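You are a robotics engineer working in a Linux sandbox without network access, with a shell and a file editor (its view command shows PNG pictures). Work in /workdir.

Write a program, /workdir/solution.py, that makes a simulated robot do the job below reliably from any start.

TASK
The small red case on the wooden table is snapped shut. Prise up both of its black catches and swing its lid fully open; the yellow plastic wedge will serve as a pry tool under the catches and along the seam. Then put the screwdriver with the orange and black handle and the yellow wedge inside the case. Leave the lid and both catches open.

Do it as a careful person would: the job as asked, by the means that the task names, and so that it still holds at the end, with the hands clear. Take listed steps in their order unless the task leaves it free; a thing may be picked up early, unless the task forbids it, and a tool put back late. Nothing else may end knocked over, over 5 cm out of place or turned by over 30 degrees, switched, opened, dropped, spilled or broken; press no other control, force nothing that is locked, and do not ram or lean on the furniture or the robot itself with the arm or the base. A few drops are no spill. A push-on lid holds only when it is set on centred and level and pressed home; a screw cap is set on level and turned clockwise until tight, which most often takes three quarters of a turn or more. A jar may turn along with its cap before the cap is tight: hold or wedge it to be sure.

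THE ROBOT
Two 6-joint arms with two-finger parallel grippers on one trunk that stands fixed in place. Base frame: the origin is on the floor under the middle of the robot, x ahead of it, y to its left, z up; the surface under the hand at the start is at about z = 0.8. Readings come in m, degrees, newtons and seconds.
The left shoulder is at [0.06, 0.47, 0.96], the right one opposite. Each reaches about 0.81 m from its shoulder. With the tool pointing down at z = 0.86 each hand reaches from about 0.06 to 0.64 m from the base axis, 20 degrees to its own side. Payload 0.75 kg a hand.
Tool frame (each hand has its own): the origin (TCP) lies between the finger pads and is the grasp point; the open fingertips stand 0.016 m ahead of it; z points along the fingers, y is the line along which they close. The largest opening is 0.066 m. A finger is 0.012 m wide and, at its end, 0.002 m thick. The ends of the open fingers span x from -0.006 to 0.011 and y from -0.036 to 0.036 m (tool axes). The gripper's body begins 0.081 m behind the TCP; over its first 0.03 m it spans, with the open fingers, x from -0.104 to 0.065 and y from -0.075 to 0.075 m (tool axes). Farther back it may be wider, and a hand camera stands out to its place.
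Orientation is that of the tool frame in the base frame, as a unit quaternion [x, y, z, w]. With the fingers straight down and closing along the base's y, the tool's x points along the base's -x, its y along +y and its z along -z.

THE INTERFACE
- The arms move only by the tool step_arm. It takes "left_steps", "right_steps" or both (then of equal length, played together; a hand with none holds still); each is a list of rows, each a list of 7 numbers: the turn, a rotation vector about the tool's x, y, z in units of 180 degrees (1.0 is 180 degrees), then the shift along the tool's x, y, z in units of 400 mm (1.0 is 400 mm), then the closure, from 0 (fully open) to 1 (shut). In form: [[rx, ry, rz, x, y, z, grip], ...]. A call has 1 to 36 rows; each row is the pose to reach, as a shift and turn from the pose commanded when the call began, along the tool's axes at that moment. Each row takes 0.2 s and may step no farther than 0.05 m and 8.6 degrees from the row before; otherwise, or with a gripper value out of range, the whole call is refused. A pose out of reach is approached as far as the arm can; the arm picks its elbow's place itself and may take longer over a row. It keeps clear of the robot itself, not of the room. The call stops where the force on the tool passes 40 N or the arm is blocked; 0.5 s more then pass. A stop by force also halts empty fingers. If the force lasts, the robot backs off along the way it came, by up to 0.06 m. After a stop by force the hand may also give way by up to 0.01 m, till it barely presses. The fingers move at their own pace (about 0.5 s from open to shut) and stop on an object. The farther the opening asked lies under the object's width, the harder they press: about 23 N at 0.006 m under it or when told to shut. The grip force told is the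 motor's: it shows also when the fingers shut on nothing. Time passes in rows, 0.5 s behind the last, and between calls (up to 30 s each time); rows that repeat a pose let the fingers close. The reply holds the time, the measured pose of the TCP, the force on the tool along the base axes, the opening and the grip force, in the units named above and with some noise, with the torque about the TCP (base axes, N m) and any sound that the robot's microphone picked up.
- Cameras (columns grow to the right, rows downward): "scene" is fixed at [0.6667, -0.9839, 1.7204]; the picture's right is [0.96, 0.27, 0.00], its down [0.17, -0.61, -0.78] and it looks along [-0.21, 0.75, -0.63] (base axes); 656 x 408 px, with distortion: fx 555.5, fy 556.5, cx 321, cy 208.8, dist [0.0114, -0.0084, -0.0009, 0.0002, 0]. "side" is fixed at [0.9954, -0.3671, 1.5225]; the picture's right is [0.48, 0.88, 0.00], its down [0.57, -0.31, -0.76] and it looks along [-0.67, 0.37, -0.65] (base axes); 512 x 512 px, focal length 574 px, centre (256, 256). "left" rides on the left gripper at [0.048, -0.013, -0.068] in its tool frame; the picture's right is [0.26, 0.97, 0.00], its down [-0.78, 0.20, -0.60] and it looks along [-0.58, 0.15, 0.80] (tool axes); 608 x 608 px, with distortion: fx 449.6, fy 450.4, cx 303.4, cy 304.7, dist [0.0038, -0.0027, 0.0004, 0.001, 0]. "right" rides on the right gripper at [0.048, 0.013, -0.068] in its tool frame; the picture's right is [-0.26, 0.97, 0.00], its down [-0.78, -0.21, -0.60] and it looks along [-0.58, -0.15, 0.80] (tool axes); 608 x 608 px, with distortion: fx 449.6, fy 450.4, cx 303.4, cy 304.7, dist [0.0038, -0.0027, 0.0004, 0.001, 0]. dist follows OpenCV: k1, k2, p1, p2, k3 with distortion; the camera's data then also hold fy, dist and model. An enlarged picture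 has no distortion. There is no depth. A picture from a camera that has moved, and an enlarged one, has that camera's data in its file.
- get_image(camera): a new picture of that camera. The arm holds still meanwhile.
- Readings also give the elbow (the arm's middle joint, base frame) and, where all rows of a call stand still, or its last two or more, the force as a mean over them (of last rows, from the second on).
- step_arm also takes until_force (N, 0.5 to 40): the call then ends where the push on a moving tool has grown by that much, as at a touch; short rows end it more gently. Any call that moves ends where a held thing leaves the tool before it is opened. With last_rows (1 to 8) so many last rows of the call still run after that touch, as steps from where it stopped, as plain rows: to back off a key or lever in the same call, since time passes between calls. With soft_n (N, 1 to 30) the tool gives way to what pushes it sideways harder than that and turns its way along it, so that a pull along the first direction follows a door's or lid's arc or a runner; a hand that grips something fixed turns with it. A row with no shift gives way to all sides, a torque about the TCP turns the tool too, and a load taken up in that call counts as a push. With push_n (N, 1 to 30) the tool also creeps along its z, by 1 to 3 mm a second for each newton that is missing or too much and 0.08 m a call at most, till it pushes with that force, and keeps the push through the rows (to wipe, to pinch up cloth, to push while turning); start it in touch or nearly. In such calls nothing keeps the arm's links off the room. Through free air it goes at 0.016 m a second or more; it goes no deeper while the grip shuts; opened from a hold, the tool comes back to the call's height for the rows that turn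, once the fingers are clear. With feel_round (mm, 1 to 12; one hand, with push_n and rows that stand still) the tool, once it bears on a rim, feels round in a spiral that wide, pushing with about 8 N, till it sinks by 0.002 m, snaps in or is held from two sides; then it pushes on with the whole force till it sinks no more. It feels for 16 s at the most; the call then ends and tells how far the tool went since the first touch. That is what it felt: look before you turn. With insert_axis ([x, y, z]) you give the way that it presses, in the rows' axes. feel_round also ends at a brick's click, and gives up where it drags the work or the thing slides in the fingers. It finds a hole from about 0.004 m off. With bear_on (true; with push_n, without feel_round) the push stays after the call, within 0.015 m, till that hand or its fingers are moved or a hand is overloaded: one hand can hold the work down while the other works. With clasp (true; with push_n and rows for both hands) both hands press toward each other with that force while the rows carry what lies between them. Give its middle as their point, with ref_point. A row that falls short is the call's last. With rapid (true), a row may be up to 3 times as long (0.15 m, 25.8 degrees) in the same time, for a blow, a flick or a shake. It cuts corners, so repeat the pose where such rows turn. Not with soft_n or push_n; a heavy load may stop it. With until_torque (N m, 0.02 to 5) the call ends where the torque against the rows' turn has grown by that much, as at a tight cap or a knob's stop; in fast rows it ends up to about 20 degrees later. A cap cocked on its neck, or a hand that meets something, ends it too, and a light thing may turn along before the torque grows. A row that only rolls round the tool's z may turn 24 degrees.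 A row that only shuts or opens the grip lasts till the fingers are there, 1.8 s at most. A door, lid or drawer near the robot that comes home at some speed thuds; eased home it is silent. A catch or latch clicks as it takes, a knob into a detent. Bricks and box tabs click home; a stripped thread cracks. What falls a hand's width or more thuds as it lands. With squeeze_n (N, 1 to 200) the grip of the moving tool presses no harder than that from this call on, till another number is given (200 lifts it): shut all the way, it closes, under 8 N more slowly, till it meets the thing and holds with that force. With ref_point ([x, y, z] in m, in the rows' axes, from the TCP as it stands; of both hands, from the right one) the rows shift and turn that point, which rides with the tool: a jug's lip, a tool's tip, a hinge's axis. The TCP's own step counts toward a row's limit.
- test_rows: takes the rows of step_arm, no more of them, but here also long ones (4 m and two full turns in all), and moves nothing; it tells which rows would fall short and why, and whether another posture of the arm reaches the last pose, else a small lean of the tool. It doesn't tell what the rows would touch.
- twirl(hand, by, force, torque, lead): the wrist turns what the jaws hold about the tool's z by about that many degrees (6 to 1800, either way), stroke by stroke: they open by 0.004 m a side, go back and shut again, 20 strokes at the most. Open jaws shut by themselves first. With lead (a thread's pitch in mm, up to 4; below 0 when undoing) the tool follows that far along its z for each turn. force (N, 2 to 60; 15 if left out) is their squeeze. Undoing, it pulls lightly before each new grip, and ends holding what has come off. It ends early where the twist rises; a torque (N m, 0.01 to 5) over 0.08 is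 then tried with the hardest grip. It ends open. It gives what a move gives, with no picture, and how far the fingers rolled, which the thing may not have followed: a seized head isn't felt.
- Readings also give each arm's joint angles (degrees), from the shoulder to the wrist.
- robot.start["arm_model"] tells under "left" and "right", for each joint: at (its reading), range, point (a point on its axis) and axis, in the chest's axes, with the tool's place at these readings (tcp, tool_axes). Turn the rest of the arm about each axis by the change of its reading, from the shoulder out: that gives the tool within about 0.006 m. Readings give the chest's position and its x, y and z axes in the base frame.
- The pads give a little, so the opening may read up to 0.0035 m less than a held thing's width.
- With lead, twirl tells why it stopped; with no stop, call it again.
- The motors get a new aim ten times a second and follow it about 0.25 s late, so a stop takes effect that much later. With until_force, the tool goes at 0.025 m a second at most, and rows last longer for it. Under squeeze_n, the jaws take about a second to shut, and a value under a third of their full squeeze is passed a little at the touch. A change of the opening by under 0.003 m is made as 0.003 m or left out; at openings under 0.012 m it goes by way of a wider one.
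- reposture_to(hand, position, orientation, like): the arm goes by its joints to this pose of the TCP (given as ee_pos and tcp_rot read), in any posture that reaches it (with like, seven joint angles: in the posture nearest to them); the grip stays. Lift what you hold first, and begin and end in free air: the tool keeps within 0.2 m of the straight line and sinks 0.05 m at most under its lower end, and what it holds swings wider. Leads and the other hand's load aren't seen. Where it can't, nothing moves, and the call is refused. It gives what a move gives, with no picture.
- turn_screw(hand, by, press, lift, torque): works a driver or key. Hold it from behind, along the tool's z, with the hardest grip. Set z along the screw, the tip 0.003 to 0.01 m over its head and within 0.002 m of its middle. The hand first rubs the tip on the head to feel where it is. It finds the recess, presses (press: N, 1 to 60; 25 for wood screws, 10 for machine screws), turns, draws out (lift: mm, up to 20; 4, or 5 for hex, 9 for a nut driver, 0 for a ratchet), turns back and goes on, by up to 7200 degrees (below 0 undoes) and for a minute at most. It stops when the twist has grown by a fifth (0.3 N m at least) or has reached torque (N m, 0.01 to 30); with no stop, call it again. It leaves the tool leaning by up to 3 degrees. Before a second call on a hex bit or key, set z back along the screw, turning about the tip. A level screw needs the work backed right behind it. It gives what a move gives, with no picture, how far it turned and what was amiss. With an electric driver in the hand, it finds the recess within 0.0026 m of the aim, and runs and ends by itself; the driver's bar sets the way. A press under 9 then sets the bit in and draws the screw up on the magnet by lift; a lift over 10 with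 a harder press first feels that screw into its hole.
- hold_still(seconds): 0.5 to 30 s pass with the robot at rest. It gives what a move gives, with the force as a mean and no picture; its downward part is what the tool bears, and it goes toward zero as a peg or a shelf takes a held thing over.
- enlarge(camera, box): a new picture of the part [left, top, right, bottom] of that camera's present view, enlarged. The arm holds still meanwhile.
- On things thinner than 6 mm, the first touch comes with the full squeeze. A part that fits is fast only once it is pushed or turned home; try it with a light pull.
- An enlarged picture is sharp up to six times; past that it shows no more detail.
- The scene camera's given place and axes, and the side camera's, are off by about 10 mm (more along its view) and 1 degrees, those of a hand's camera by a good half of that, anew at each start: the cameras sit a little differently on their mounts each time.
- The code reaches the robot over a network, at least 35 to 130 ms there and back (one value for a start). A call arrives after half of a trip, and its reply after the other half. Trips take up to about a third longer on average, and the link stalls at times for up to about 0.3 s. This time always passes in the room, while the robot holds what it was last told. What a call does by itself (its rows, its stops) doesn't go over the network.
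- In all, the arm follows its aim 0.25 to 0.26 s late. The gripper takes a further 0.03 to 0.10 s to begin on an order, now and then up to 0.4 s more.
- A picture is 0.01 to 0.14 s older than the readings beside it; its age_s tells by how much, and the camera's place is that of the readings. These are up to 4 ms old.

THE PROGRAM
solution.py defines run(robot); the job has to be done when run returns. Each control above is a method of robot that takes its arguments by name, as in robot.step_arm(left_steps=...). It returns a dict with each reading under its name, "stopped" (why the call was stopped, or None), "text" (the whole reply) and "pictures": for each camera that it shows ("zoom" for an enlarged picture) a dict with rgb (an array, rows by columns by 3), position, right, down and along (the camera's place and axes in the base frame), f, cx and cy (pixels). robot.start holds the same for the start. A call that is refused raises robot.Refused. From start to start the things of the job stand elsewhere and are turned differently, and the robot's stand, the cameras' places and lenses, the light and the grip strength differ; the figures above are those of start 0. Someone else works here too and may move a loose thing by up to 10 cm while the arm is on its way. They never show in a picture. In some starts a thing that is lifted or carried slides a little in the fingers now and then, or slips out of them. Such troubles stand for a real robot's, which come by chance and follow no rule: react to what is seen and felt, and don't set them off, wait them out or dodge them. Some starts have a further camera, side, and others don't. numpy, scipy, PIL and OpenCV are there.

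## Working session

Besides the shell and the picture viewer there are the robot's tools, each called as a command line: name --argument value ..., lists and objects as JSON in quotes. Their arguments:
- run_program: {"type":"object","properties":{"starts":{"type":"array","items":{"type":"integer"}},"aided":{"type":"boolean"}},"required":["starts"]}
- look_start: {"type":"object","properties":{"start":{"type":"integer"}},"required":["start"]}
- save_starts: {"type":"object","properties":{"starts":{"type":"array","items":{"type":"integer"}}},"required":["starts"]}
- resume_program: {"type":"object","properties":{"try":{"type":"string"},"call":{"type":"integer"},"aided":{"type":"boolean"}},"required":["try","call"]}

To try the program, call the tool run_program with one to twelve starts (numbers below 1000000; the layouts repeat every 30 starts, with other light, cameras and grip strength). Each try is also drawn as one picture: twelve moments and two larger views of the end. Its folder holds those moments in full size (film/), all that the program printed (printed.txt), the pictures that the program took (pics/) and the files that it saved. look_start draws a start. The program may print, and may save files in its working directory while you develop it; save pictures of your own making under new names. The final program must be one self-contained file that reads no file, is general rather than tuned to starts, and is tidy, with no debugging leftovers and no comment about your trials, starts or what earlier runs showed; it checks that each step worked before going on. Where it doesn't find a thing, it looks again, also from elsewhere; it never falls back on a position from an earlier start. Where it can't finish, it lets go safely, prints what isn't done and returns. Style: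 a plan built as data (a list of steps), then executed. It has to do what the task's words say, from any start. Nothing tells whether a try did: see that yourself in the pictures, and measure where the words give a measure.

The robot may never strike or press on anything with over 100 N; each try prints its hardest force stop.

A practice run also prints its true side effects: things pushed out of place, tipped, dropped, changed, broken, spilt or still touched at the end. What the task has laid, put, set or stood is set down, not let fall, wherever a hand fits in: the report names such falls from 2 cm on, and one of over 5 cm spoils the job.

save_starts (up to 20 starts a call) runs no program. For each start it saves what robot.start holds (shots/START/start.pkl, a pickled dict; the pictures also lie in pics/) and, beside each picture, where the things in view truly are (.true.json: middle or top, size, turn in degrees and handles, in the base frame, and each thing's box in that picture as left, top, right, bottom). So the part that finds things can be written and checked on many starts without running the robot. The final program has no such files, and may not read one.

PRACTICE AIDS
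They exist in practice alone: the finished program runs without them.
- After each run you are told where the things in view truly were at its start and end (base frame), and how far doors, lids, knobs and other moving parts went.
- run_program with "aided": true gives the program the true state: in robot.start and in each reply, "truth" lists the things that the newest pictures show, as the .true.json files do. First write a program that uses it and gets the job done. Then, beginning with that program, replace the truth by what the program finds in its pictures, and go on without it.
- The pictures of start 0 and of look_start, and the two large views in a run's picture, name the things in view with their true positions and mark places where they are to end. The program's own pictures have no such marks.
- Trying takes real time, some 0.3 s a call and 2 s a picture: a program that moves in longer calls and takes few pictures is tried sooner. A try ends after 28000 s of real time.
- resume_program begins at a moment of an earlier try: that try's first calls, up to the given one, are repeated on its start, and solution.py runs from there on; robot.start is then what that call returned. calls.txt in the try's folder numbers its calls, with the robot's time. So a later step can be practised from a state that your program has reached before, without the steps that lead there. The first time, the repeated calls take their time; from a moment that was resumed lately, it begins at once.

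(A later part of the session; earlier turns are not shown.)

run_program --starts '[120,126,124,122,133,152,153,157,160,163,166,169]' --aided true

```text
start 120: the program ran to its end; ended at 569 s after 284 calls; force stops 0; side effects: none; picture: runs/028_start120/film.png
truly, at the start (base frame, m): bit case left catch middle [0.413, 0.058, 0.852], turned to -0.0 degrees (shut 0.0, open 80.0); bit case right catch middle [0.413, -0.097, 0.852], turned to -0.0 degrees (shut 0.0, open 80.0); bit case lid middle [0.513, -0.02, 0.856], turned to -0.0 degrees (shut 0.0, open 105.0); cross screwdriver middle [0.535, 0.223, 0.815], turned 175.0 degrees; tile wedge middle [0.48, -0.31, 0.807], turned -7.0 degrees; bit case middle [0.513, -0.02, 0.821], turned -90.0 degrees
truly, at the end (base frame, m): bit case left catch middle [0.39, 0.059, 0.828], turned to 80.0 degrees (shut 0.0, open 80.0); bit case right catch middle [0.392, -0.096, 0.828], turned to 80.0 degrees (shut 0.0, open 80.0); bit case lid middle [0.656, -0.016, 0.935], turned to 105.0 degrees (shut 0.0, open 105.0); cross screwdriver middle [0.585, -0.01, 0.82], turned -85.0 degrees; bit case inside top [0.521, -0.017, 0.805], turned -89.0 degrees; tile wedge middle [0.549, -0.085, 0.812], turned -130.0 degrees; hammer middle [0.373, -0.47, 0.816], turned -90.0 degrees; cotton rag middle [0.59, -0.449, 0.801], its own corners [[0.473, -0.334, 0.801], [0.471, -0.567, 0.801], [0.709, -0.565, 0.801], [0.707, -0.331, 0.801]], 99% lying open; tape measure middle [0.33, -0.73, 0.833], turned -90.0 degrees
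truly, parts that move: bit case left catch turns from 0 (shut) to 80 (open) degrees: -0 at the start, -0 to 80 on the way, 80 at the end; bit case right catch turns from 0 (shut) to 80 (open) degrees: -0 at the start, -0 to 80 on the way, 80 at the end; bit case lid turns from 0 (shut) to 105 (open) degrees: -0 at the start, -0 to 105 on the way, 105 at the end
!! 212: Could not put the screwdriver inside: stopped in row 5 (left hand): the held thing left th

start 126: the program ran to its end; ended at 590 s after 248 calls; force stops 0; side effects: none; picture: runs/028_start126/film.png
truly, at the start (base frame, m): bit case left catch middle [0.37, 0.086, 0.852], turned to -0.0 degrees (shut 0.0, open 80.0); bit case right catch middle [0.37, -0.069, 0.852], turned to -0.0 degrees (shut 0.0, open 80.0); bit case lid middle [0.47, 0.008, 0.856], turned to -0.0 degrees (shut 0.0, open 105.0); cross screwdriver middle [0.327, 0.207, 0.815], turned -16.0 degrees; tile wedge middle [0.327, -0.179, 0.807], turned 116.0 degrees; bit case middle [0.47, 0.008, 0.821], turned -90.0 degrees
truly, at the end (base frame, m): bit case left catch middle [0.342, 0.086, 0.828], turned to 80.0 degrees (shut 0.0, open 80.0); bit case right catch middle [0.343, -0.069, 0.828], turned to 80.0 degrees (shut 0.0, open 80.0); bit case lid middle [0.608, 0.01, 0.935], turned to 105.0 degrees (shut 0.0, open 105.0); cross screwdriver middle [0.542, 0.005, 0.82], turned -81.0 degrees; bit case inside top [0.473, 0.009, 0.805], turned -90.0 degrees; tile wedge middle [0.517, -0.057, 0.812], turned 113.0 degrees; hammer middle [0.33, -0.442, 0.816], turned -90.0 degrees; cotton rag middle [0.59, -0.499, 0.801], its own corners [[0.474, -0.384, 0.801], [0.471, -0.617, 0.801], [0.709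, -0.615, 0.801], [0.708, -0.381, 0.801]], 99% lying open; tape measure middle [0.33, -0.78, 0.833], turned -90.0 degrees
truly, parts that move: bit case left catch turns from 0 (shut) to 80 (open) degrees: -0 at the start, -0 to 80 on the way, 80 at the end; bit case right catch turns from 0 (shut) to 80 (open) degrees: -0 at the start, -0 to 80 on the way, 80 at the end; bit case lid turns from 0 (shut) to 105 (open) degrees: -0 at the start, -0 to 105 on the way, 105 at the end
!! 122: Could not prise up the left catch: the wedge has slid too far in the fingers

start 124: the program ran to its end; ended at 731 s after 311 calls; force stops 0; side effects: none; picture: runs/028_start124/film.png
truly, at the start (base frame, m): bit case left catch middle [0.37, -0.034, 0.852], turned to -0.0 degrees (shut 0.0, open 80.0); bit case right catch middle [0.37, -0.189, 0.852], turned to -0.0 degrees (shut 0.0, open 80.0); bit case lid middle [0.47, -0.112, 0.856], turned to -0.0 degrees (shut 0.0, open 105.0); cross screwdriver middle [0.283, 0.128, 0.815], turned -68.0 degrees; tile wedge middle [0.438, -0.432, 0.807], turned 96.0 degrees; bit case middle [0.47, -0.112, 0.821], turned -90.0 degrees
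truly, at the end (base frame, m): bit case left catch middle [0.343, -0.034, 0.828], turned to 80.0 degrees (shut 0.0, open 80.0); bit case right catch middle [0.343, -0.189, 0.828], turned to 80.0 degrees (shut 0.0, open 80.0); bit case lid middle [0.609, -0.111, 0.935], turned to 105.0 degrees (shut 0.0, open 105.0); cross screwdriver middle [0.536, -0.105, 0.82], turned -82.0 degrees; bit case inside top [0.473, -0.111, 0.805], turned -90.0 degrees; tile wedge middle [0.503, -0.181, 0.812], turned 69.0 degrees; hammer middle [0.33, -0.562, 0.816], turned -90.0 degrees; cotton rag middle [0.59, -0.499, 0.801], its own corners [[0.473, -0.384, 0.801], [0.471, -0.617, 0.801], [0.709, -0.615, 0.801], [0.707, -0.381, 0.801]], 99% lying open; tape measure middle [0.33, -0.78, 0.833], turned -90.0 degrees; driver bit middle [0.43, -0.164, 0.808], turned 163.0 degrees; driver bit middle [0.472, -0.143, 0.808], turned -130.0 degrees
truly, parts that move: bit case left catch turns from 0 (shut) to 80 (open) degrees: -0 at the start, -0 to 80 on the way, 80 at the end; bit case right catch turns from 0 (shut) to 80 (open) degrees: -0 at the start, -0 to 80 on the way, 80 at the end; bit case lid turns from 0 (shut) to 105 (open) degrees: -0 at the start, -0 to 105 on the way, 105 at the end
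!! 128: Could not prise up the left catch: the wedge has slid too far in the fingers
!! 257: Could not put the screwdriver inside: the left hand fell short

start 122: the program ran to its end; ended at 470 s after 217 calls; force stops 0; side effects: none; picture: runs/028_start122/film.png
truly, at the start (base frame, m): bit case left catch middle [0.42, 0.124, 0.852], turned to -0.0 degrees (shut 0.0, open 80.0); bit case right catch middle [0.42, -0.031, 0.852], turned to -0.0 degrees (shut 0.0, open 80.0); bit case lid middle [0.52, 0.046, 0.856], turned to -0.0 degrees (shut 0.0, open 105.0); cross screwdriver middle [0.363, 0.267, 0.815], turned 173.0 degrees; tile wedge middle [0.576, -0.19, 0.807], turned 63.0 degrees; bit case middle [0.52, 0.046, 0.821], turned -90.0 degrees
truly, at the end (base frame, m): bit case left catch middle [0.394, 0.121, 0.828], turned to 80.0 degrees (shut 0.0, open 80.0); bit case right catch middle [0.398, -0.034, 0.828], turned to 80.0 degrees (shut 0.0, open 80.0); bit case lid middle [0.662, 0.05, 0.935], turned to 105.0 degrees (shut 0.0, open 105.0); cross screwdriver middle [0.576, 0.03, 0.82], turned 75.0 degrees; bit case inside top [0.526, 0.047, 0.805], turned -89.0 degrees; tile wedge middle [0.484, -0.035, 0.812], turned -178.0 degrees; hammer middle [0.38, -0.404, 0.816], turned -90.0 degrees; tape measure middle [0.38, -0.73, 0.833], turned -90.0 degrees; cotton rag middle [0.64, -0.449, 0.801], its own corners [[0.523, -0.334, 0.801], [0.521, -0.567, 0.801], [0.759, -0.565, 0.801], [0.757, -0.331, 0.801]], 99% lying open
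truly, parts that move: bit case left catch turns from 0 (shut) to 80 (open) degrees: -0 at the start, -0 to 80 on the way, 80 at the end; bit case right catch turns from 0 (shut) to 80 (open) degrees: -0 at the start, -0 to 80 on the way, 80 at the end; bit case lid turns from 0 (shut) to 105 (open) degrees: -0 at the start, -0 to 105 on the way, 105 at the end
!! 199: Could not put the wedge inside: there is no place for the wedge

start 133: the program ran to its end; ended at 442 s after 213 calls; force stops 0; side effects: none; picture: runs/028_start133/film.png
truly, at the start (base frame, m): bit case left catch middle [0.411, 0.058, 0.852], turned to -0.0 degrees (shut 0.0, open 80.0); bit case right catch middle [0.411, -0.097, 0.852], turned to -0.0 degrees (shut 0.0, open 80.0); bit case lid middle [0.511, -0.02, 0.856], turned to -0.0 degrees (shut 0.0, open 105.0); cross screwdriver middle [0.436, 0.237, 0.815], turned -142.0 degrees; tile wedge middle [0.555, -0.199, 0.807], turned -9.0 degrees; bit case middle [0.511, -0.02, 0.821], turned -90.0 degrees
truly, at the end (base frame, m): bit case left catch middle [0.382, 0.058, 0.828], turned to 80.0 degrees (shut 0.0, open 80.0); bit case right catch middle [0.382, -0.097, 0.828], turned to 80.0 degrees (shut 0.0, open 80.0); bit case lid middle [0.648, -0.018, 0.935], turned to 105.0 degrees (shut 0.0, open 105.0); cross screwdriver middle [0.574, -0.012, 0.82], turned -86.0 degrees; bit case inside top [0.512, -0.019, 0.805], turned -90.0 degrees; tile wedge middle [0.534, -0.093, 0.812], turned 53.0 degrees; hammer middle [0.371, -0.47, 0.816], turned -90.0 degrees; cotton rag middle [0.59, -0.449, 0.801], its own corners [[0.474, -0.334, 0.801], [0.471, -0.567, 0.801], [0.709, -0.565, 0.801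], [0.708, -0.331, 0.801]], 99% lying open
truly, parts that move: bit case left catch turns from 0 (shut) to 80 (open) degrees: -0 at the start, -0 to 80 on the way, 80 at the end; bit case right catch turns from 0 (shut) to 80 (open) degrees: -0 at the start, -0 to 80 on the way, 80 at the end; bit case lid turns from 0 (shut) to 105 (open) degrees: -0 at the start, -0 to 105 on the way, 105 at the end
!! 162: Could not put the screwdriver inside: the screwdriver is not where it was

start 152: the program ran to its end; ended at 604 s after 270 calls; force stops 0; side effects: none; picture: runs/028_start152/film.png
truly, at the start (base frame, m): bit case left catch middle [0.42, 0.124, 0.852], turned to -0.0 degrees (shut 0.0, open 80.0); bit case right catch middle [0.42, -0.031, 0.852], turned to -0.0 degrees (shut 0.0, open 80.0); bit case lid middle [0.52, 0.046, 0.856], turned to -0.0 degrees (shut 0.0, open 105.0); cross screwdriver middle [0.363, 0.267, 0.815], turned 173.0 degrees; tile wedge middle [0.576, -0.19, 0.807], turned 63.0 degrees; bit case middle [0.52, 0.046, 0.821], turned -90.0 degrees
truly, at the end (base frame, m): bit case left catch middle [0.391, 0.119, 0.828], turned to 80.0 degrees (shut 0.0, open 80.0); bit case right catch middle [0.397, -0.036, 0.828], turned to 80.0 degrees (shut 0.0, open 80.0); bit case lid middle [0.659, 0.051, 0.935], turned to 105.0 degrees (shut 0.0, open 105.0); cross screwdriver middle [0.591, 0.045, 0.82], turned -83.0 degrees; bit case inside top [0.524, 0.046, 0.805], turned -88.0 degrees; tile wedge middle [0.554, -0.021, 0.812], turned -124.0 degrees; hammer middle [0.38, -0.404, 0.816], turned -90.0 degrees; tape measure middle [0.38, -0.73, 0.833], turned -90.0 degrees; cotton rag middle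 [0.64, -0.449, 0.801], its own corners [[0.523, -0.334, 0.801], [0.521, -0.567, 0.801], [0.759, -0.565, 0.801], [0.757, -0.331, 0.801]], 99% lying open
truly, parts that move: bit case left catch turns from 0 (shut) to 80 (open) degrees: -0 at the start, -0 to 80 on the way, 80 at the end; bit case right catch turns from 0 (shut) to 80 (open) degrees: -0 at the start, -0 to 80 on the way, 80 at the end; bit case lid turns from 0 (shut) to 105 (open) degrees: -0 at the start, -0 to 105 on the way, 105 at the end
!! 200: Could not put the screwdriver inside: the screwdriver is not where it was

start 153: the program ran to its end; ended at 477 s after 197 calls; force stops 0; side effects: none; picture: runs/028_start153/film.png
truly, at the start (base frame, m): bit case left catch middle [0.37, 0.018, 0.852], turned to -0.0 degrees (shut 0.0, open 80.0); bit case right catch middle [0.37, -0.137, 0.852], turned to -0.0 degrees (shut 0.0, open 80.0); bit case lid middle [0.47, -0.06, 0.856], turned to -0.0 degrees (shut 0.0, open 105.0); cross screwdriver middle [0.336, 0.206, 0.815], turned 59.0 degrees; tile wedge middle [0.442, -0.394, 0.807], turned 83.0 degrees; bit case middle [0.47, -0.06, 0.821], turned -90.0 degrees
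truly, at the end (base frame, m): bit case left catch middle [0.342, 0.018, 0.828], turned to 80.0 degrees (shut 0.0, open 80.0); bit case right catch middle [0.343, -0.137, 0.828], turned to 80.0 degrees (shut 0.0, open 80.0); bit case lid middle [0.608, -0.058, 0.935], turned to 105.0 degrees (shut 0.0, open 105.0); cross screwdriver middle [0.541, -0.052, 0.82], turned -82.0 degrees; bit case inside top [0.473, -0.059, 0.805], turned -90.0 degrees; tile wedge middle [0.493, -0.134, 0.812], turned -150.0 degrees; hammer middle [0.33, -0.51, 0.816], turned -90.0 degrees; tape measure middle [0.33, -0.73, 0.833], turned -90.0 degrees; cotton rag middle [0.59, -0.449, 0.801], its own corners [[0.474, -0.334, 0.801], [0.471, -0.567, 0.801], [0.709, -0.565, 0.801], [0.708, -0.331, 0.801]], 99% lying open
truly, parts that move: bit case left catch turns from 0 (shut) to 80 (open) degrees: -0 at the start, -0 to 80 on the way, 80 at the end; bit case right catch turns from 0 (shut) to 80 (open) degrees: -0 at the start, -0 to 80 on the way, 80 at the end; bit case lid turns from 0 (shut) to 105 (open) degrees: -0 at the start, -0 to 105 on the way, 105 at the end
!! 147: Could not put the screwdriver inside: the screwdriver is not where it was

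start 157: the program ran to its end; ended at 472 s after 232 calls; force stops 0; side effects: none; picture: runs/028_start157/film.png
truly, at the start (base frame, m): bit case left catch middle [0.328, 0.058, 0.852], turned to -0.0 degrees (shut 0.0, open 80.0); bit case right catch middle [0.328, -0.097, 0.852], turned to -0.0 degrees (shut 0.0, open 80.0); bit case lid middle [0.428, -0.02, 0.856], turned to -0.0 degrees (shut 0.0, open 105.0); cross screwdriver middle [0.298, 0.225, 0.815], turned -153.0 degrees; tile wedge middle [0.271, -0.165, 0.807], turned -37.0 degrees; bit case middle [0.428, -0.02, 0.821], turned -90.0 degrees
truly, at the end (base frame, m): bit case left catch middle [0.299, 0.059, 0.828], turned to 80.0 degrees (shut 0.0, open 80.0); bit case right catch middle [0.299, -0.096, 0.828], turned to 80.0 degrees (shut 0.0, open 80.0); bit case lid middle [0.565, -0.018, 0.935], turned to 105.0 degrees (shut 0.0, open 105.0); cross screwdriver middle [0.298, 0.225, 0.815], turned -153.0 degrees; bit case inside top [0.429, -0.018, 0.805], turned -90.0 degrees; tile wedge middle [0.268, -0.163, 0.807], turned -22.0 degrees; hammer middle [0.288, -0.47, 0.816], turned -90.0 degrees; cotton rag middle [0.59, -0.449, 0.801], its own corners [[0.473, -0.334, 0.801], [0.471, -0.567, 0.801], [0.709, -0.565, 0.801], [0.707, -0.331, 0.801]], 99% lying open; tape measure middle [0.33, -0.73, 0.833], turned -90.0 degrees
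truly, parts that move: bit case left catch turns from 0 (shut) to 80 (open) degrees: -0 at the start, -0 to 80 on the way, 80 at the end; bit case right catch turns from 0 (shut) to 80 (open) degrees: -0 at the start, -0 to 80 on the way, 80 at the end; bit case lid turns from 0 (shut) to 105 (open) degrees: -0 at the start, -0 to 105 on the way, 105 at the end
!! 161: Could not swing the lid open: the case's lid or catch is not to be seen
!! 164: Could not swing the lid open: the case's lid or catch is not to be seen
!! 167: Could not swing the lid open: the case's lid or catch is not to be seen
!! 190: Could not swing the lid open: the case's lid or catch is not to be seen
!! 193: Could not swing the lid open: the case's lid or catch is not to be seen
!! 196: Could not swing the lid open: the case's lid or catch is not to be seen
!! 218: Could not swing the lid open: the case's lid or catch is not to be seen
!! 221: Could not swing the lid open: the case's lid or catch is not to be seen
!! 224: Could not swing the lid open: the case's lid or catch is not to be seen
GAVE UP at swing the lid open

start 160: the program ran to its end; ended at 410 s after 191 calls; force stops 0; side effects: none; picture: runs/028_start160/film.png
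truly, at the start (base frame, m): bit case left catch middle [0.37, 0.119, 0.852], turned to -0.0 degrees (shut 0.0, open 80.0); bit case right catch middle [0.37, -0.036, 0.852], turned to -0.0 degrees (shut 0.0, open 80.0); bit case lid middle [0.47, 0.041, 0.856], turned to -0.0 degrees (shut 0.0, open 105.0); cross screwdriver middle [0.553, 0.254, 0.815], turned -13.0 degrees; tile wedge middle [0.466, -0.207, 0.807], turned -77.0 degrees; bit case middle [0.47, 0.041, 0.821], turned -90.0 degrees
truly, at the end (base frame, m): bit case left catch middle [0.344, 0.117, 0.828], turned to 80.0 degrees (shut 0.0, open 80.0); bit case right catch middle [0.346, -0.038, 0.828], turned to 80.0 degrees (shut 0.0, open 80.0); bit case lid middle [0.61, 0.043, 0.935], turned to 105.0 degrees (shut 0.0, open 105.0); cross screwdriver middle [0.539, 0.043, 0.82], turned -83.0 degrees; bit case inside top [0.475, 0.041, 0.805], turned -89.0 degrees; tile wedge middle [0.515, -0.024, 0.812], turned 119.0 degrees; hammer middle [0.33, -0.409, 0.816], turned -90.0 degrees; cotton rag middle [0.59, -0.449, 0.801], its own corners [[0.473, -0.334, 0.801], [0.471, -0.567, 0.801], [0.709, -0.565, 0.801], [0.707, -0.331, 0.801]], 99% lying open; tape measure middle [0.33, -0.73, 0.833], turned -90.0 degrees
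truly, parts that move: bit case left catch turns from 0 (shut) to 80 (open) degrees: -0 at the start, -0 to 80 on the way, 80 at the end; bit case right catch turns from 0 (shut) to 80 (open) degrees: -0 at the start, -0 to 80 on the way, 80 at the end; bit case lid turns from 0 (shut) to 105 (open) degrees: -0 at the start, -0 to 105 on the way, 105 at the end

start 163: the program ran to its end; ended at 557 s after 275 calls; force stops 0; side effects: none; picture: runs/028_start163/film.png
truly, at the start (base frame, m): bit case left catch middle [0.411, 0.058, 0.852], turned to -0.0 degrees (shut 0.0, open 80.0); bit case right catch middle [0.411, -0.097, 0.852], turned to -0.0 degrees (shut 0.0, open 80.0); bit case lid middle [0.511, -0.02, 0.856], turned to -0.0 degrees (shut 0.0, open 105.0); cross screwdriver middle [0.436, 0.237, 0.815], turned -142.0 degrees; tile wedge middle [0.555, -0.199, 0.807], turned -9.0 degrees; bit case middle [0.511, -0.02, 0.821], turned -90.0 degrees
truly, at the end (base frame, m): bit case left catch middle [0.386, 0.059, 0.828], turned to 80.0 degrees (shut 0.0, open 80.0); bit case right catch middle [0.386, -0.096, 0.828], turned to 80.0 degrees (shut 0.0, open 80.0); bit case lid middle [0.652, -0.018, 0.935], turned to 105.0 degrees (shut 0.0, open 105.0); cross screwdriver middle [0.436, 0.237, 0.815], turned -142.0 degrees; tile wedge middle [0.376, -0.207, 0.807], turned 60.0 degrees; hammer middle [0.371, -0.47, 0.816], turned -90.0 degrees; cotton rag middle [0.59, -0.449, 0.801], its own corners [[0.473, -0.334, 0.801], [0.471, -0.567, 0.801], [0.709, -0.565, 0.801], [0.707, -0.331, 0.801]], 99% lying open; tape measure middle [0.33, -0.73, 0.833], turned -90.0 degrees
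truly, parts that move: bit case left catch turns from 0 (shut) to 80 (open) degrees: -0 at the start, -0 to 80 on the way, 80 at the end; bit case right catch turns from 0 (shut) to 80 (open) degrees: -0 at the start, -0 to 80 on the way, 80 at the end; bit case lid turns from 0 (shut) to 105 (open) degrees: -0 at the start, -0 to 105 on the way, 105 at the end
!! 79: Could not prise up the left catch: stopped in row 21 (right hand): the held thing left the
!! 205: Could not swing the lid open: the case's lid or catch is not to be seen
!! 208: Could not swing the lid open: the case's lid or catch is not to be seen
!! 211: Could not swing the lid open: the case's lid or catch is not to be seen
!! 233: Could not swing the lid open: the case's lid or catch is not to be seen
!! 236: Could not swing the lid open: the case's lid or catch is not to be seen
!! 239: Could not swing the lid open: the case's lid or catch is not to be seen
!! 261: Could not swing the lid open: the case's lid or catch is not to be seen
!! 264: Could not swing the lid open: the case's lid or catch is not to be seen
!! 267: Could not swing the lid open: the case's lid or catch is not to be seen
GAVE UP at swing the lid open

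start 166: the program ran to its end; ended at 543 s after 266 calls; force stops 0; side effects: none; picture: runs/028_start166/film.png
truly, at the start (base frame, m): bit case left catch middle [0.421, 0.058, 0.852], turned to -0.0 degrees (shut 0.0, open 80.0); bit case right catch middle [0.421, -0.097, 0.852], turned to -0.0 degrees (shut 0.0, open 80.0); bit case lid middle [0.521, -0.02, 0.856], turned to -0.0 degrees (shut 0.0, open 105.0); cross screwdriver middle [0.605, 0.217, 0.815], turned 162.0 degrees; tile wedge middle [0.524, -0.202, 0.807], turned 162.0 degrees; bit case middle [0.521, -0.02, 0.821], turned -90.0 degrees
truly, at the end (base frame, m): bit case left catch middle [0.393, 0.058, 0.828], turned to 80.0 degrees (shut 0.0, open 80.0); bit case right catch middle [0.395, -0.097, 0.828], turned to 80.0 degrees (shut 0.0, open 80.0); bit case lid middle [0.66, -0.017, 0.935], turned to 105.0 degrees (shut 0.0, open 105.0); cross screwdriver middle [0.588, -0.013, 0.82], turned -83.0 degrees; bit case inside top [0.524, -0.018, 0.805], turned -89.0 degrees; tile wedge middle [0.547, -0.086, 0.812], turned -127.0 degrees; hammer middle [0.381, -0.47, 0.816], turned -90.0 degrees; tape measure middle [0.33, -0.73, 0.833], turned -90.0 degrees; cotton rag middle [0.59, -0.449, 0.801], its own corners [[0.474, -0.334, 0.801], [0.471, -0.567, 0.801], [0.709, -0.565, 0.801], [0.708, -0.331, 0.801]], 99% lying open
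truly, parts that move: bit case left catch turns from 0 (shut) to 80 (open) degrees: -0 at the start, -0 to 80 on the way, 80 at the end; bit case right catch turns from 0 (shut) to 80 (open) degrees: -0 at the start, -0 to 80 on the way, 80 at the end; bit case lid turns from 0 (shut) to 105 (open) degrees: -0 at the start, -0 to 105 on the way, 105 at the end
!! 192: Could not put the screwdriver inside: the screwdriver is not where it was

start 169: the program ran to its end; ended at 486 s after 209 calls; force stops 0; side effects: none; picture: runs/028_start169/film.png
truly, at the start (base frame, m): bit case left catch middle [0.322, 0.008, 0.852], turned to -0.0 degrees (shut 0.0, open 80.0); bit case right catch middle [0.322, -0.147, 0.852], turned to -0.0 degrees (shut 0.0, open 80.0); bit case lid middle [0.422, -0.07, 0.856], turned to -0.0 degrees (shut 0.0, open 105.0); cross screwdriver middle [0.416, 0.209, 0.815], turned -166.0 degrees; tile wedge middle [0.254, -0.194, 0.807], turned -163.0 degrees; bit case middle [0.422, -0.07, 0.821], turned -90.0 degrees
truly, at the end (base frame, m): bit case left catch middle [0.301, 0.004, 0.828], turned to 80.0 degrees (shut 0.0, open 80.0); bit case right catch middle [0.306, -0.151, 0.828], turned to 80.0 degrees (shut 0.0, open 80.0); bit case lid middle [0.569, -0.065, 0.935], turned to 105.0 degrees (shut 0.0, open 105.0); cross screwdriver middle [0.496, -0.063, 0.82], turned -79.0 degrees; bit case inside top [0.433, -0.07, 0.805], turned -88.0 degrees; tile wedge middle [0.453, -0.144, 0.806], turned 32.0 degrees; hammer middle [0.282, -0.52, 0.816], turned -90.0 degrees; cotton rag middle [0.59, -0.499, 0.801], its own corners [[0.473, -0.384, 0.801], [0.471, -0.617, 0.801], [0.709, -0.615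, 0.801], [0.707, -0.381, 0.801]], 99% lying open; driver bit middle [0.391, -0.123, 0.808], turned 165.0 degrees
truly, parts that move: bit case left catch turns from 0 (shut) to 80 (open) degrees: -0 at the start, -0 to 80 on the way, 80 at the end; bit case right catch turns from 0 (shut) to 80 (open) degrees: -0 at the start, -0 to 80 on the way, 80 at the end; bit case lid turns from 0 (shut) to 105 (open) degrees: -0 at the start, -0 to 105 on the way, 105 at the end
!! 177: Could not put the wedge inside: stopped in row 27 (right hand): the held thing left the to
```

```bash
cd /workdir && for s in 157 163; do echo "#### $s"; awk '/== step 7/{f=1} f{print; n++} /!! call/&&f{exit}' runs/028_start$s/out.txt | tail -34 | cut -c1-190; done
```

```text
#### 157
  [138] t304 l n14 to [0.31  0.103 1.001] err [ 1.1 -1.4 -1.5] dq [ 0.1  0.5 -0.5 -0.2  0.2  0.4] F [-8. 12. -4.] op66.1 L80.0 R80.0 lid0 case[0.428, -0.019] -90.0 
    fit#63 sight_case left@139 found 196 share 0.74 x [ 0.003  0.001  0.005 -0.001  0.    -0.001]
    fit#64 sight_case left@139 found 197 share 0.74 x [ 0.004  0.004  0.007 -0.002  0.001 -0.001]
    learn innov [-0.1 -0.4 -1.5] [0.2 0.1 0.3] chi 4 case [ 0.418 -0.018  0.27 ]
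  [140] t309 l n14 to [0.36 0.47 1.09] err [ 0.6 -0.1 -0.3] dq [-0.1  0.   0.1  0.2 -0.2 -0.5] F [14. -1.  5.] op66.1 L80.0 R80.0 lid0 case[0.428, -0.019] -90.0 
  [141] t317 r n30 to [ 0.247 -0.034  0.897] err [0.7 0.1 1.2] dq [-0.  -0.1 -0.1 -0.2  0.1 -0.1] F [0. 0. 4.] op20.9 L80.0 R80.0 lid0 case[0.428, -0.019] -90.0 
    fit#65 check_hold right@142 found 72 share 0.81 x [-0.002  0.001 -0.     1.729 -0.414]
    fit#66 sight_case scene@143 found 314 share 0.95 x [ 0.005  0.008 -0.002 -0.007  0.004  0.001]
    learn innov [ 0.5 -0.1  1.2] [ 0.3  0.5 -0.1] chi 0 case [ 0.418 -0.018  0.266]
  [144] t319 r n3 to [ 0.247 -0.034  0.848] err [0.7 0.9 1.2] dq [-0.1 -0.1 -0.1  0.1 -0.2 -0.3] F [1. 3. 6.] op20.9 L80.0 R80.0 lid0 case[0.428, -0.019] -90.0 
  [145] t321 r n2 to [ 0.261 -0.034  0.848] err [0.2 0.2 0.3] dq [ 0.  -0.1  0.2 -0.2 -0.3  0.3] F [ -6. -16.   2.] op20.9 L80.0 R80.0 lid0 case[0.428, -0.019] -90.0 
  [146] t322 r n4 to [ 0.277 -0.034  0.848] err [-2.9  0.9  1.3] dq [ 0.3 -0.2 -0.1  0.4  0.3 -0. ] F [ -8. -17.   1.] op20.9 L80.0 R80.0 lid0 case[0.428, -0.019] -90.0 
  [147] t325 r n6 to [ 0.288 -0.035  0.887] err [-3.1 -0.  -4.1] dq [ 0.3  0.4 -0.   0.5  0.1  0. ] F [ 3. 17. -8.] op20.9 L80.0 R80.0 lid13.5 case[0.429, -0.019] -90.0 
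    fit#67 sight_case scene@148 found 25 share 0.69 x [-0.002  0.001  0.001  0.     0.    -0.001]
    fit#68 sight_case scene@148 found 25 share 0.69 x [-0.003  0.001  0.002  0.001 -0.001 -0.001]
  [149] t328 r n7 to [ 0.322 -0.037  0.927] err [-2.4  0.3 -2.1] dq [ 0.3  0.2 -0.   0.3  0.1 -0.1] F [ -2.   2. -10.] op20.9 L80.0 R80.0 lid31.7 case[0.429, -0.018] -90.0 
    fit#69 sight_case scene@150 found 29 share 0.69 x [-0.002  0.003  0.002  0.     0.001 -0.001]
    fit#70 sight_case scene@150 found 29 share 0.69 x [-0.004  0.003  0.003  0.001 -0.     0.001]
  [151] t332 r n7 to [ 0.362 -0.038  0.973] err [-3.2  1.3 -1.4] dq [ 0.4  0.2 -0.1  0.3  0.3 -0.1] F [-3.  0. -9.] op20.9 L80.0 R80.0 lid49.7 case[0.429, -0.018] -90.0 
    fit#71 sight_case scene@152 found 24 share 1.00 x [-0.001  0.002 -0.     0.001  0.001 -0.001]
  [153] t335 r n7 to [ 0.416 -0.039  1.004] err [-2.4  1.4  0.7] dq [ 0.4  0.  -0.2  0.1  0.5 -0.2] F [ -9. -15.  -1.] op20.9 L80.0 R80.0 lid68.2 case[0.429, -0.018] -90.0 
    fit#72 sight_case scene@154 found 59 share 0.97 x [ 0.    -0.003 -0.005  0.004  0.001  0.   ]
    learn innov [1.8 0.5 0.2] [ 0.  -0.2 -0.3] chi 0 case [ 0.419 -0.016  0.543]
  [155] t338 r n7 to [ 0.479 -0.038  1.021] err [-2.5  1.2  2.4] dq [ 0.3 -0.2 -0.3  0.5  0.5 -0.5] F [-11. -16.  -2.] op20.9 L80.0 R80.0 lid86.6 case[0.429, -0.018] -90.0 
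    fit#73 sight_case scene@156 found 116 share 0.97 x [ 0.     0.004 -0.001 -0.004  0.     0.002]
    learn innov [-0.2  0.   2.1] [ 0.   0.2 -0.1] chi 0 case [ 0.419 -0.016  0.507]
  [157] t341 r n7 to [ 0.545 -0.037  1.019] err [-2.7  2.9  4.8] dq [ 0.4 -0.2 -0.4  0.2  0.4 -0.6] F [-17. -17.  -2.] op20.9 L80.0 R80.0 lid105.0 case[0.429, -0.018] -90.0 
    fit#74 sight_case scene@158 found 129 share 0.99 x [ 0.001  0.011  0.007 -0.008  0.001  0.001]
    learn innov [0.3 0.9 0.9] [0.  0.6 0.4] chi 1 case [ 0.419 -0.016  0.046]
  [159] t344 r n5 to [ 0.462 -0.065  1.033] err [-0.1  0.2 -0. ] dq [ 0.  -0.   0.1 -0.3 -0.1 -0. ] F [12. 17. -0.] op20.9 L80.0 R80.0 lid105.0 case[0.429, -0.018] -90.0 
  [160] t348 r n14 to [ 0.42  -0.437  0.9  ] err [-1.3  1.7  1.2] dq [ 0.1 -0.3  0.2  0.3  0.1 -0.2] F [15.  2. -4.] op20.9 L80.0 R80.0 lid105.0 case[0.429, -0.018] -90.0 
    fit#75 sight_case scene@161 found 222 share 0.97 x [-0.001  0.003 -0.005 -0.004 -0.001  0.003]
    learn innov [-0.9 -0.1  3.3] [-0.   0.2 -0.3] chi 0 case [ 0.419 -0.017  0.221]
!! call 161: Could not swing the lid open: the case's lid or catch is not to be seen ['attempt:1495', 'open_lid:1439', 'look_at_lid:1403', 'read_angle:827']
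#### 163
    angle lid 0.0 L80.0 R80.0 lid0 case[0.512, -0.019] -90.0
  [181] t397 l n12 to [0.402 0.097 0.994] err [ 0.3  2.7 -0.3] dq [-0.3 -0.2  0.4  0.1  0.1 -0.1] F [-12.  12.  -4.] op65.9 L80.0 R80.0 lid0 case[0.512, -0.019] -90.0 
    fit#93 sight_case left@182 found 193 share 0.73 x [ 0.    -0.001  0.001  0.001 -0.    -0.001]
    fit#94 sight_case left@182 found 196 share 0.74 x [ 0.001 -0.003  0.001  0.001  0.    -0.001]
    learn innov [ 0.7 -0.2 -0.7] [ 0.  -0.   0.1] chi 1 case [ 0.505 -0.02  -0.239]
  [183] t401 l n12 to [0.36 0.47 1.09] err [ 0.2 -1.   1.5] dq [ 0.2 -0.1 -0.2  0.   0.   0.1] F [13. -1.  6.] op65.9 L80.0 R80.0 lid0 case[0.512, -0.019] -90.0 
  [185] t410 r n19 to [ 0.331 -0.035  0.896] err [-0.8  0.6  0.7] dq [ 0.1 -0.  -0.1 -0.1  0.1  0. ] F [-1. -2.  4.] op20.8 L80.0 R80.0 lid0 case[0.512, -0.019] -90.0 
    fit#95 check_hold right@186 found 80 share 0.99 x [ 0.002  0.001 -0.001  1.609 -0.674]
    fit#96 sight_case scene@187 found 268 share 0.88 x [ 0.     0.    -0.001  0.     0.    -0.   ]
    learn innov [ 0.4  0.2 -0.4] [ 0.   0.  -0.1] chi 0 case [ 0.505 -0.02  -0.239]
  [188] t413 r n3 to [ 0.33  -0.035  0.848] err [ 0.9 -0.6  0.7] dq [-0.2 -0.1 -0.   0.2  0.   0.2] F [2. 3. 6.] op20.8 L80.0 R80.0 lid0 case[0.512, -0.019] -90.0 
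  [189] t414 r n2 to [ 0.344 -0.035  0.848] err [-0.5 -0.1 -0.4] dq [ 0.1  0.1 -0.  -0.   0.1  0.3] F [ -9. -16.   1.] op20.8 L80.0 R80.0 lid0 case[0.512, -0.019] -90.0 
  [190] t416 r n5 to [ 0.36  -0.035  0.848] err [-1.5 -0.   0.4] dq [ 0.2 -0.  -0.   0.   0.3  0.1] F [-11. -17.   1.] op20.8 L80.0 R80.0 lid0 case[0.512, -0.019] -90.0 
  [191] t419 r n6 to [ 0.371 -0.037  0.885] err [-1.8 -0.2 -6.5] dq [ 0.1  0.7 -0.2  0.6  0.2 -0.3] F [ 6. 19. -7.] op20.8 L80.0 R80.0 lid12.5 case[0.513, -0.019] -90.0 
    fit#97 sight_case scene@192 found 38 share 0.97 x [-0.003  0.002  0.001 -0.     0.001 -0.   ]
  [193] t422 r n7 to [ 0.41  -0.038  0.919] err [-1.5 -0.9 -3.5] dq [ 0.1  0.1  0.3  0.3 -0.2  0.2] F [-0.  1.  3.] op20.8 L80.0 R80.0 lid30.9 case[0.515, -0.019] -90.0 
    fit#98 sight_case scene@194 found 32 share 0.82 x [-0.003  0.001 -0.     0.001  0.002 -0.001]
  [195] t425 r n7 to [ 0.453 -0.039  0.963] err [-1.8  1.8 -1.8] dq [ 0.2  0.1  0.1  0.1 -0.3 -0. ] F [-3.  2. -9.] op20.8 L80.0 R80.0 lid49.0 case[0.516, -0.018] -90.0 
    fit#99 sight_case scene@196 found 25 share 0.71 x [-0.003  0.001 -0.     0.001  0.002 -0.002]
    fit#100 sight_case scene@196 found 47 share 0.29 x [-0.102 -0.174  0.093  0.004  0.001  0.005]
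  [197] t428 r n7 to [ 0.507 -0.041  0.997] err [-1.4  1.1  0.8] dq [ 0.2 -0.1  0.1 -0.2 -0.1  0. ] F [-12. -14.   0.] op20.8 L80.0 R80.0 lid67.4 case[0.516, -0.018] -90.0 
    fit#101 sight_case scene@198 found 0 share 0.00 x [-0. -0. -0.  0.  0. -0.]
    fit#102 sight_case scene@198 found 46 share 0.29 x [-0.102 -0.175  0.092  0.005  0.001  0.006]
  [199] t432 r n7 to [ 0.57  -0.042  1.017] err [-1.7  2.2  1.4] dq [ 0.2 -0.  -0.2  0.3  0.1 -0.5] F [-15. -15.   1.] op20.8 L80.0 R80.0 lid86.1 case[0.516, -0.018] -90.0 
    fit#103 sight_case scene@200 found 63 share 0.95 x [-0.004  0.002  0.002 -0.    -0.001  0.003]
    learn innov [1.2 1.9 2.6] [-0.2  0.1  0.1] chi 0 case [ 0.507 -0.019 -0.409]
  [201] t434 r n7 to [ 0.639 -0.042  1.006] err [-2.2  2.2  4.2] dq [ 0.2 -0.5  0.3 -0.4 -0.2  0.4] F [-20. -17.   1.] op20.8 L80.0 R80.0 lid105.0 case[0.517, -0.018] -90.0 
    fit#104 sight_case scene@202 found 73 share 0.95 x [-0.    -0.013 -0.011  0.01  -0.001  0.001]
    learn innov [-0.8  0.2  0.5] [-0.  -0.7 -0.6] chi 0 case [ 0.507 -0.019  0.104]
  [203] t437 r n5 to [ 0.557 -0.07   1.02 ] err [ 1.  -0.7 -1.7] dq [-0.1  0.2 -0.1  0.1 -0.  -0.3] F [15. 16. -4.] op20.8 L80.0 R80.0 lid105.0 case[0.516, -0.018] -90.0 
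  [204] t444 r n16 to [ 0.507 -0.439  0.9  ] err [ 0.   1.7 -0. ] dq [ 0.2 -0.1  0.2  0.  -0.3  0.1] F [2. 1. 6.] op20.8 L80.0 R80.0 lid105.0 case[0.516, -0.018] -90.0 
    fit#105 sight_case scene@205 found 171 share 0.97 x [-0.004 -0.002 -0.     0.002 -0.002  0.004]
    learn innov [-0.2  1.4  3.8] [-0.2 -0.1 -0. ] chi 1 case [ 0.507 -0.019  0.183]
!! call 205: Could not swing the lid open: the case's lid or catch is not to be seen ['attempt:1495', 'open_lid:1439', 'look_at_lid:1403', 'read_angle:827']
```

```bash
cd /workdir && for s in 133 152 153 166 124 122; do echo "#### $s"; grep -B5 -A0 '!! call' runs/028_start$s/out.txt | tail -6 | cut -c1-200; done; echo; echo '#### 169'; awk '/== step 9/{f=1} f' runs/028_start169/out.txt | grep -v 'learn\|sight_case' | cut -c1-130 | head -60
```

```text
#### 133
    fit#83 fit left@159 found 93 share 0.72 x [0.004 0.001 1.176]
    fit#84 fit left@159 found 32 share 0.29 x [0.005 0.002 3.512]
  [160] t334 l n4 to [0.476 0.271 0.91 ] err [-0.7  0.6 -0.9] dq [-0.   0.1  0.1 -0.   0.1  0. ] F [-18.   6.  -2.] op48.0 L80.0 R80.0 lid105.0 case[0.513, -0.019] -90.0 
  [161] t337 l n4 to [0.476 0.271 0.865] err [ 0.5 -1.2 -0. ] dq [ 0.2  0.2 -0.3 -0.1  0.1  0.1] F [ 4. -1.  6.] op48.0 L80.0 R80.0 lid105.0 case[0.513, -0.019] -90.0 
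    fit#85 fit left@162 found 16 share 0.14 x [-0.004 -0.015 -5.176]
!! call 162: Could not put the screwdriver inside: the screwdriver is not where it was ['attempt:1495', 'put_inside:1461', 'have:1236', 'take:1068']
#### 152
    fit#109 fit left@197 found 112 share 0.93 x [ 0.004 -0.     4.956]
    fit#110 fit left@197 found 35 share 0.32 x [ 0.005 -0.001  7.984]
  [198] t439 l n32 to [0.413 0.26  0.913] err [0.8 0.7 0.4] dq [-0.2 -0.1  0.  -0.  -0.1 -0.1] F [ 12. -12.  -2.] op48.0 L80.0 R80.0 lid105.0 case[0.526, 0.047] -88.0 
  [199] t441 l n4 to [0.413 0.26  0.868] err [-0.2  0.4 -0.3] dq [-0.  -0.1  0.2 -0.3 -0.2  0.1] F [ 2. -2.  6.] op48.0 L80.0 R80.0 lid105.0 case[0.526, 0.047] -88.0 
    fit#111 fit left@200 found 5 share 0.21 x [-0.012 -0.004 -0.403]
!! call 200: Could not put the screwdriver inside: the screwdriver is not where it was ['attempt:1495', 'put_inside:1461', 'have:1236', 'take:1068']
#### 153
    fit#73 fit left@144 found 74 share 0.75 x [ 0.002  0.008 -1.269]
    fit#74 fit left@144 found 26 share 0.20 x [0.001 0.006 3.199]
  [145] t343 l n30 to [0.305 0.157 0.91 ] err [ 0.3  0.4 -0.9] dq [-0.   0.1  0.  -0.1 -0.  -0.1] F [-6. 12. -1.] op48.1 L80.0 R80.0 lid105.0 case[0.473, -0.058] -90.0 
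  [146] t345 l n4 to [0.305 0.157 0.865] err [-0.8  0.9 -1.4] dq [0.  0.2 0.1 0.  0.1 0.4] F [ 1. -2.  6.] op48.1 L80.0 R80.0 lid105.0 case[0.473, -0.058] -90.0 
    fit#75 fit left@147 found 0 share 0.00 x [ 0.  0. -0.]
!! call 147: Could not put the screwdriver inside: the screwdriver is not where it was ['attempt:1495', 'put_inside:1461', 'have:1236', 'take:1068']
#### 166
    fit#97 fit left@189 found 92 share 0.83 x [ 0.004 -0.     1.693]
    fit#98 fit left@189 found 37 share 0.28 x [0.002 0.001 5.036]
  [190] t385 l n31 to [0.431 0.187 0.91 ] err [1.3 0.4 2.3] dq [-0.1 -0.2 -0.1 -0.3  0.  -0.2] F [ 13. -11.  -2.] op47.9 L80.0 R80.0 lid105.0 case[0.526, -0.018] -90.0 
  [191] t387 l n4 to [0.431 0.187 0.865] err [-0.2 -0.3 -0.6] dq [ 0.   0.1 -0.   0.1 -0.  -0.3] F [ 3. -4.  5.] op47.9 L80.0 R80.0 lid105.0 case[0.526, -0.018] -90.0 
    fit#99 fit left@192 found 10 share 0.12 x [-0.008  0.008 -3.667]
!! call 192: Could not put the screwdriver inside: the screwdriver is not where it was ['attempt:1495', 'put_inside:1461', 'have:1238', 'take:1068']
#### 124
  [252] t594 l n21 to [0.254 0.183 0.913] err [ 0.6 -0.6  1.5] dq [ 0.2 -0.1 -0.1 -1.1  0.2  1.2] F [  7. -13.  -2.] op47.9 L80.0 R80.0 lid105.0 case[0.474, -0.111] -90.0 
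  [253] t596 l n4 to [0.254 0.183 0.868] err [-0.4  0.5 -2.3] dq [-0.1  0.3 -0.   0.5 -0.2 -0.3] F [-1. -3.  5.] op47.9 L80.0 R80.0 lid105.0 case[0.474, -0.111] -90.0 
    fit#139 fit left@254 found 45 share 0.55 x [-0.002  0.006  0.415]
  [255] t599 l n3 to [0.253 0.189 0.839] err [-0.8 -0.6 -2.1] dq [-0.   0.4 -0.1 -0.2 -0.3  0.1] F [ 0. -2.  4.] op47.9 L80.0 R80.0 lid105.0 case[0.474, -0.111] -90.0 
    fit#140 fit left@256 found 38 share 0.41 x [-0.002  0.003 -0.068]
!! call 257: Could not put the screwdriver inside: the left hand fell short ['attempt:1495', 'put_inside:1461', 'have:1236', 'take:1070', 'line:294', 'follow:278', 'command:262']
#### 122
    learn innov [-1.4  1.3 -0.5] [-0.2 -0.1  0.7] chi 17 case [0.528 0.048 1.946]
    fit#99 sight_case left@197 found 138 share 0.82 x [-0.    -0.004  0.003 -0.     0.001 -0.001]
    learn innov [-1.   1.3 -0.7] [-0.  -0.2  0.2] chi 5 case [0.528 0.048 1.918]
  [198] t430 l n12 to [0.36 0.47 1.09] err [0.2 0.2 2.3] dq [ 0.1 -0.  -0.4 -0.1  0.3 -0.3] F [16. -1.  7.] op44.6 L80.0 R80.0 lid105.0 case[0.526, 0.047] -89.0 
    fit#100 check_hold right@199 found 65 share 1.00 x [-0.    -0.001 -0.001  1.608 -0.665]
!! call 199: Could not put the wedge inside: there is no place for the wedge ['attempt:1495', 'put_inside:1462', 'lay:1152', 'choose_laying:1147']

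#### 169
== step 9 put the wedge inside at call 167, t 386 real 793s
  [170] t402 l n35 to [ 0.373 -0.023  0.996] err [ 2.2 -0.4  0.8] dq [-0.2  0.  -0.1 -0.2 -0.4  0.1] F [-5. 15. -2.] op44.2 L80.0 
  [172] t405 l n7 to [ 0.395 -0.028  0.999] err [-0.6  0.2 -2. ] dq [-0.  -0.   0.4  0.  -0.4  0. ] F [  7. -17.  -0.] op44.2 L80.
  [174] t410 l n16 to [0.36 0.47 1.09] err [-1.4 -0.2  2.7] dq [-0.  -0.6  0.1  0.1 -0.1 -0.3] F [15. -1.  6.] op44.2 L80.0 R80.0 
    fit#80 check_hold right@175 found 83 share 0.93 x [-0.004  0.    -0.006 -0.049 -0.206]
!! call 177: Could not put the wedge inside: stopped in row 27 (right hand): the held thing left the tool; the commanded pose is n
  [180] t432 r n14 to [ 0.36 -0.47  1.09] err [-1.  -1.2  1.3] dq [-0.1 -0.1 -0.2 -0.1  0.4  0.1] F [ 3.  1. -6.] op40.0 L80.0 R80
  [181] t438 l n18 to [ 0.373 -0.023  0.996] err [ 2.3 -1.  -2.6] dq [-0.1  0.9 -1.  -0.3  0.4 -0.2] F [-9. 25. -5.] op52.2 L80.0 
  [183] t441 l n7 to [ 0.395 -0.028  0.999] err [-0.   0.7 -2.8] dq [ 0.   0.   0.5 -0.5 -0.4  0.5] F [ 10. -23.   2.] op52.2 L80.
  [185] t446 l n16 to [0.36 0.47 1.09] err [-0.  -0.   3.4] dq [ 0.1 -0.3 -0.3 -0.1  0.1 -0.1] F [15. -1.  6.] op52.2 L80.0 R80.0 
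    search ['scene'] 1 0.87 [  0.291  -0.215 348.   ]
  [187] t450 r n11 to [ 0.309 -0.254  0.974] err [ 0.6 -0.7 -2.5] dq [-0.3  0.4 -0.   0.2  0.1  0.1] F [-0. -2.  4.] op40.0 L80.0 
    search ['right'] 1 0.89 [  0.291  -0.215 348.   ]
    fit#83 fit right@188 found 77 share 0.70 x [-0.     0.001 -2.798]
    fit#84 fit right@188 found 77 share 0.70 x [-0.     0.001 -2.798]
    fit#85 fit right@188 found 99 share 0.90 x [-0.001  0.001 -3.094]
    fit#86 fit right@188 found 39 share 0.35 x [ 0.01  -0.     8.497]
    fit#87 fit right@188 found 39 share 0.35 x [ 0.01  -0.     8.497]
    fit#88 fit right@188 found 39 share 0.35 x [-0.    -0.002  7.485]
  [189] t453 r n4 to [ 0.259 -0.208  0.907] err [2.1 0.9 0.9] dq [-0.2  0.1 -0.3  0.  -0.1 -0.2] F [1. 0. 6.] op37.0 L80.0 R80.0 l
  [190] t455 r n4 to [ 0.259 -0.208  0.862] err [0.2 2.2 0.7] dq [ 0.4  0.2 -0.4 -0.4  0.1  0.7] F [2. 1. 6.] op37.0 L80.0 R80.0 l
    fit#89 fit right@191 found 116 share 1.00 x [ 0.     0.    -0.268]
  [192] t457 r n3 to [ 0.259 -0.208  0.833] err [-1.  -0.6 -0.7] dq [ 0.  -0.1  0.3  0.1 -0.2  0.2] F [0. 1. 6.] op37.0 L80.0 R80.
    fit#90 fit right@193 found 107 share 0.97 x [0.    0.    0.132]
  [194] t459 r n4 to [ 0.259 -0.208  0.815] err [0.2 0.3 2.1] dq [ 0.1 -0.3 -0.2 -0.1  0.4  0.4] F [1. 2. 8.] op37.0 L80.0 R80.0 l
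  [196] t462 r n4 to [ 0.259 -0.208  0.847] err [-0.7  0.5  0.8] dq [ 0.1 -0.  -0.2  0.2  0.4  0.2] F [ -1.   0. -10.] op20.8 L80.
    fit#91 check_hold right@197 found 65 share 0.87 x [ 0.002  0.     0.001 -0.688  0.163]
  [198] t465 r n3 to [ 0.259 -0.208  0.907] err [0.7 0.  0.3] dq [-0.2  0.1 -0.1  0.2  0.1 -0.3] F [-0.  1. -9.] op20.8 L80.0 R80.
  [199] t468 r n9 to [ 0.457 -0.141  0.891] err [ 1.1 -0.9  1.3] dq [-0.2  0.1 -0.3  0.   0.4  0.1] F [-16. -13.  -2.] op20.8 L80.
    fit#93 check_hold right@201 found 82 share 0.94 x [ 0.002  0.    -0.001 -0.108  0.593]
  [202] t471 r n5 to [ 0.457 -0.141  0.836] err [0.9 0.6 1.6] dq [ 0.  -0.2 -0.  -0.1 -0.2 -0.2] F [3. 2. 5.] op20.8 L80.0 R80.0 l
  [203] t473 r n4 to [ 0.457 -0.141  0.819] err [0.8 0.5 4.1] dq [-0.  -0.5  0.  -0.   0.  -0.1] F [2. 1. 9.] op20.8 L80.0 R80.0 l
  [205] t476 r n4 to [ 0.458 -0.141  0.846] err [-1.1  0.1 -4.2] dq [ 0.   0.4  0.1  0.2 -0.1 -0.1] F [-0.  0. -8.] op33.8 L80.0 R
  [206] t478 r n4 to [ 0.457 -0.141  0.902] err [-0.9 -0.9 -3.2] dq [-0.1  0.1  0.4  0.1 -0.3 -0.2] F [-0.  1. -8.] op33.8 L80.0 R
  [207] t481 r n6 to [ 0.489 -0.173  0.986] err [-1.6  0.1 -1. ] dq [0.1 0.  0.1 0.  0.2 0.3] F [19. 15.  3.] op33.8 L80.0 R80.0 l
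    search ['right'] 1 0.84 [ 0.483 -0.122 36.   ]
    fit#94 fit right@208 found 109 share 0.99 x [-0.001 -0.001 -0.162]
    fit#95 fit right@208 found 68 share 0.62 x [-0.003 -0.001 -4.448]
    fit#96 fit right@208 found 109 share 0.99 x [-0.002 -0.002 -4.63 ]
    fit#97 fit right@208 found 54 share 0.49 x [-0.003 -0.    -1.53 ]
    fit#98 fit right@208 found 51 share 0.46 x [-0.002  0.     2.341]
    fit#99 fit right@208 found 54 share 0.49 x [-0.003 -0.001 -5.996]
  [209] t486 r n10 to [ 0.36 -0.47  1.09] err [0.6 0.2 1.3] dq [ 0.1 -0.2 -0.1 -0.1 -0.2  0. ] F [13.  1.  5.] op33.8 L80.0 R80.0 
== end 10 at call 209, real 982s
```

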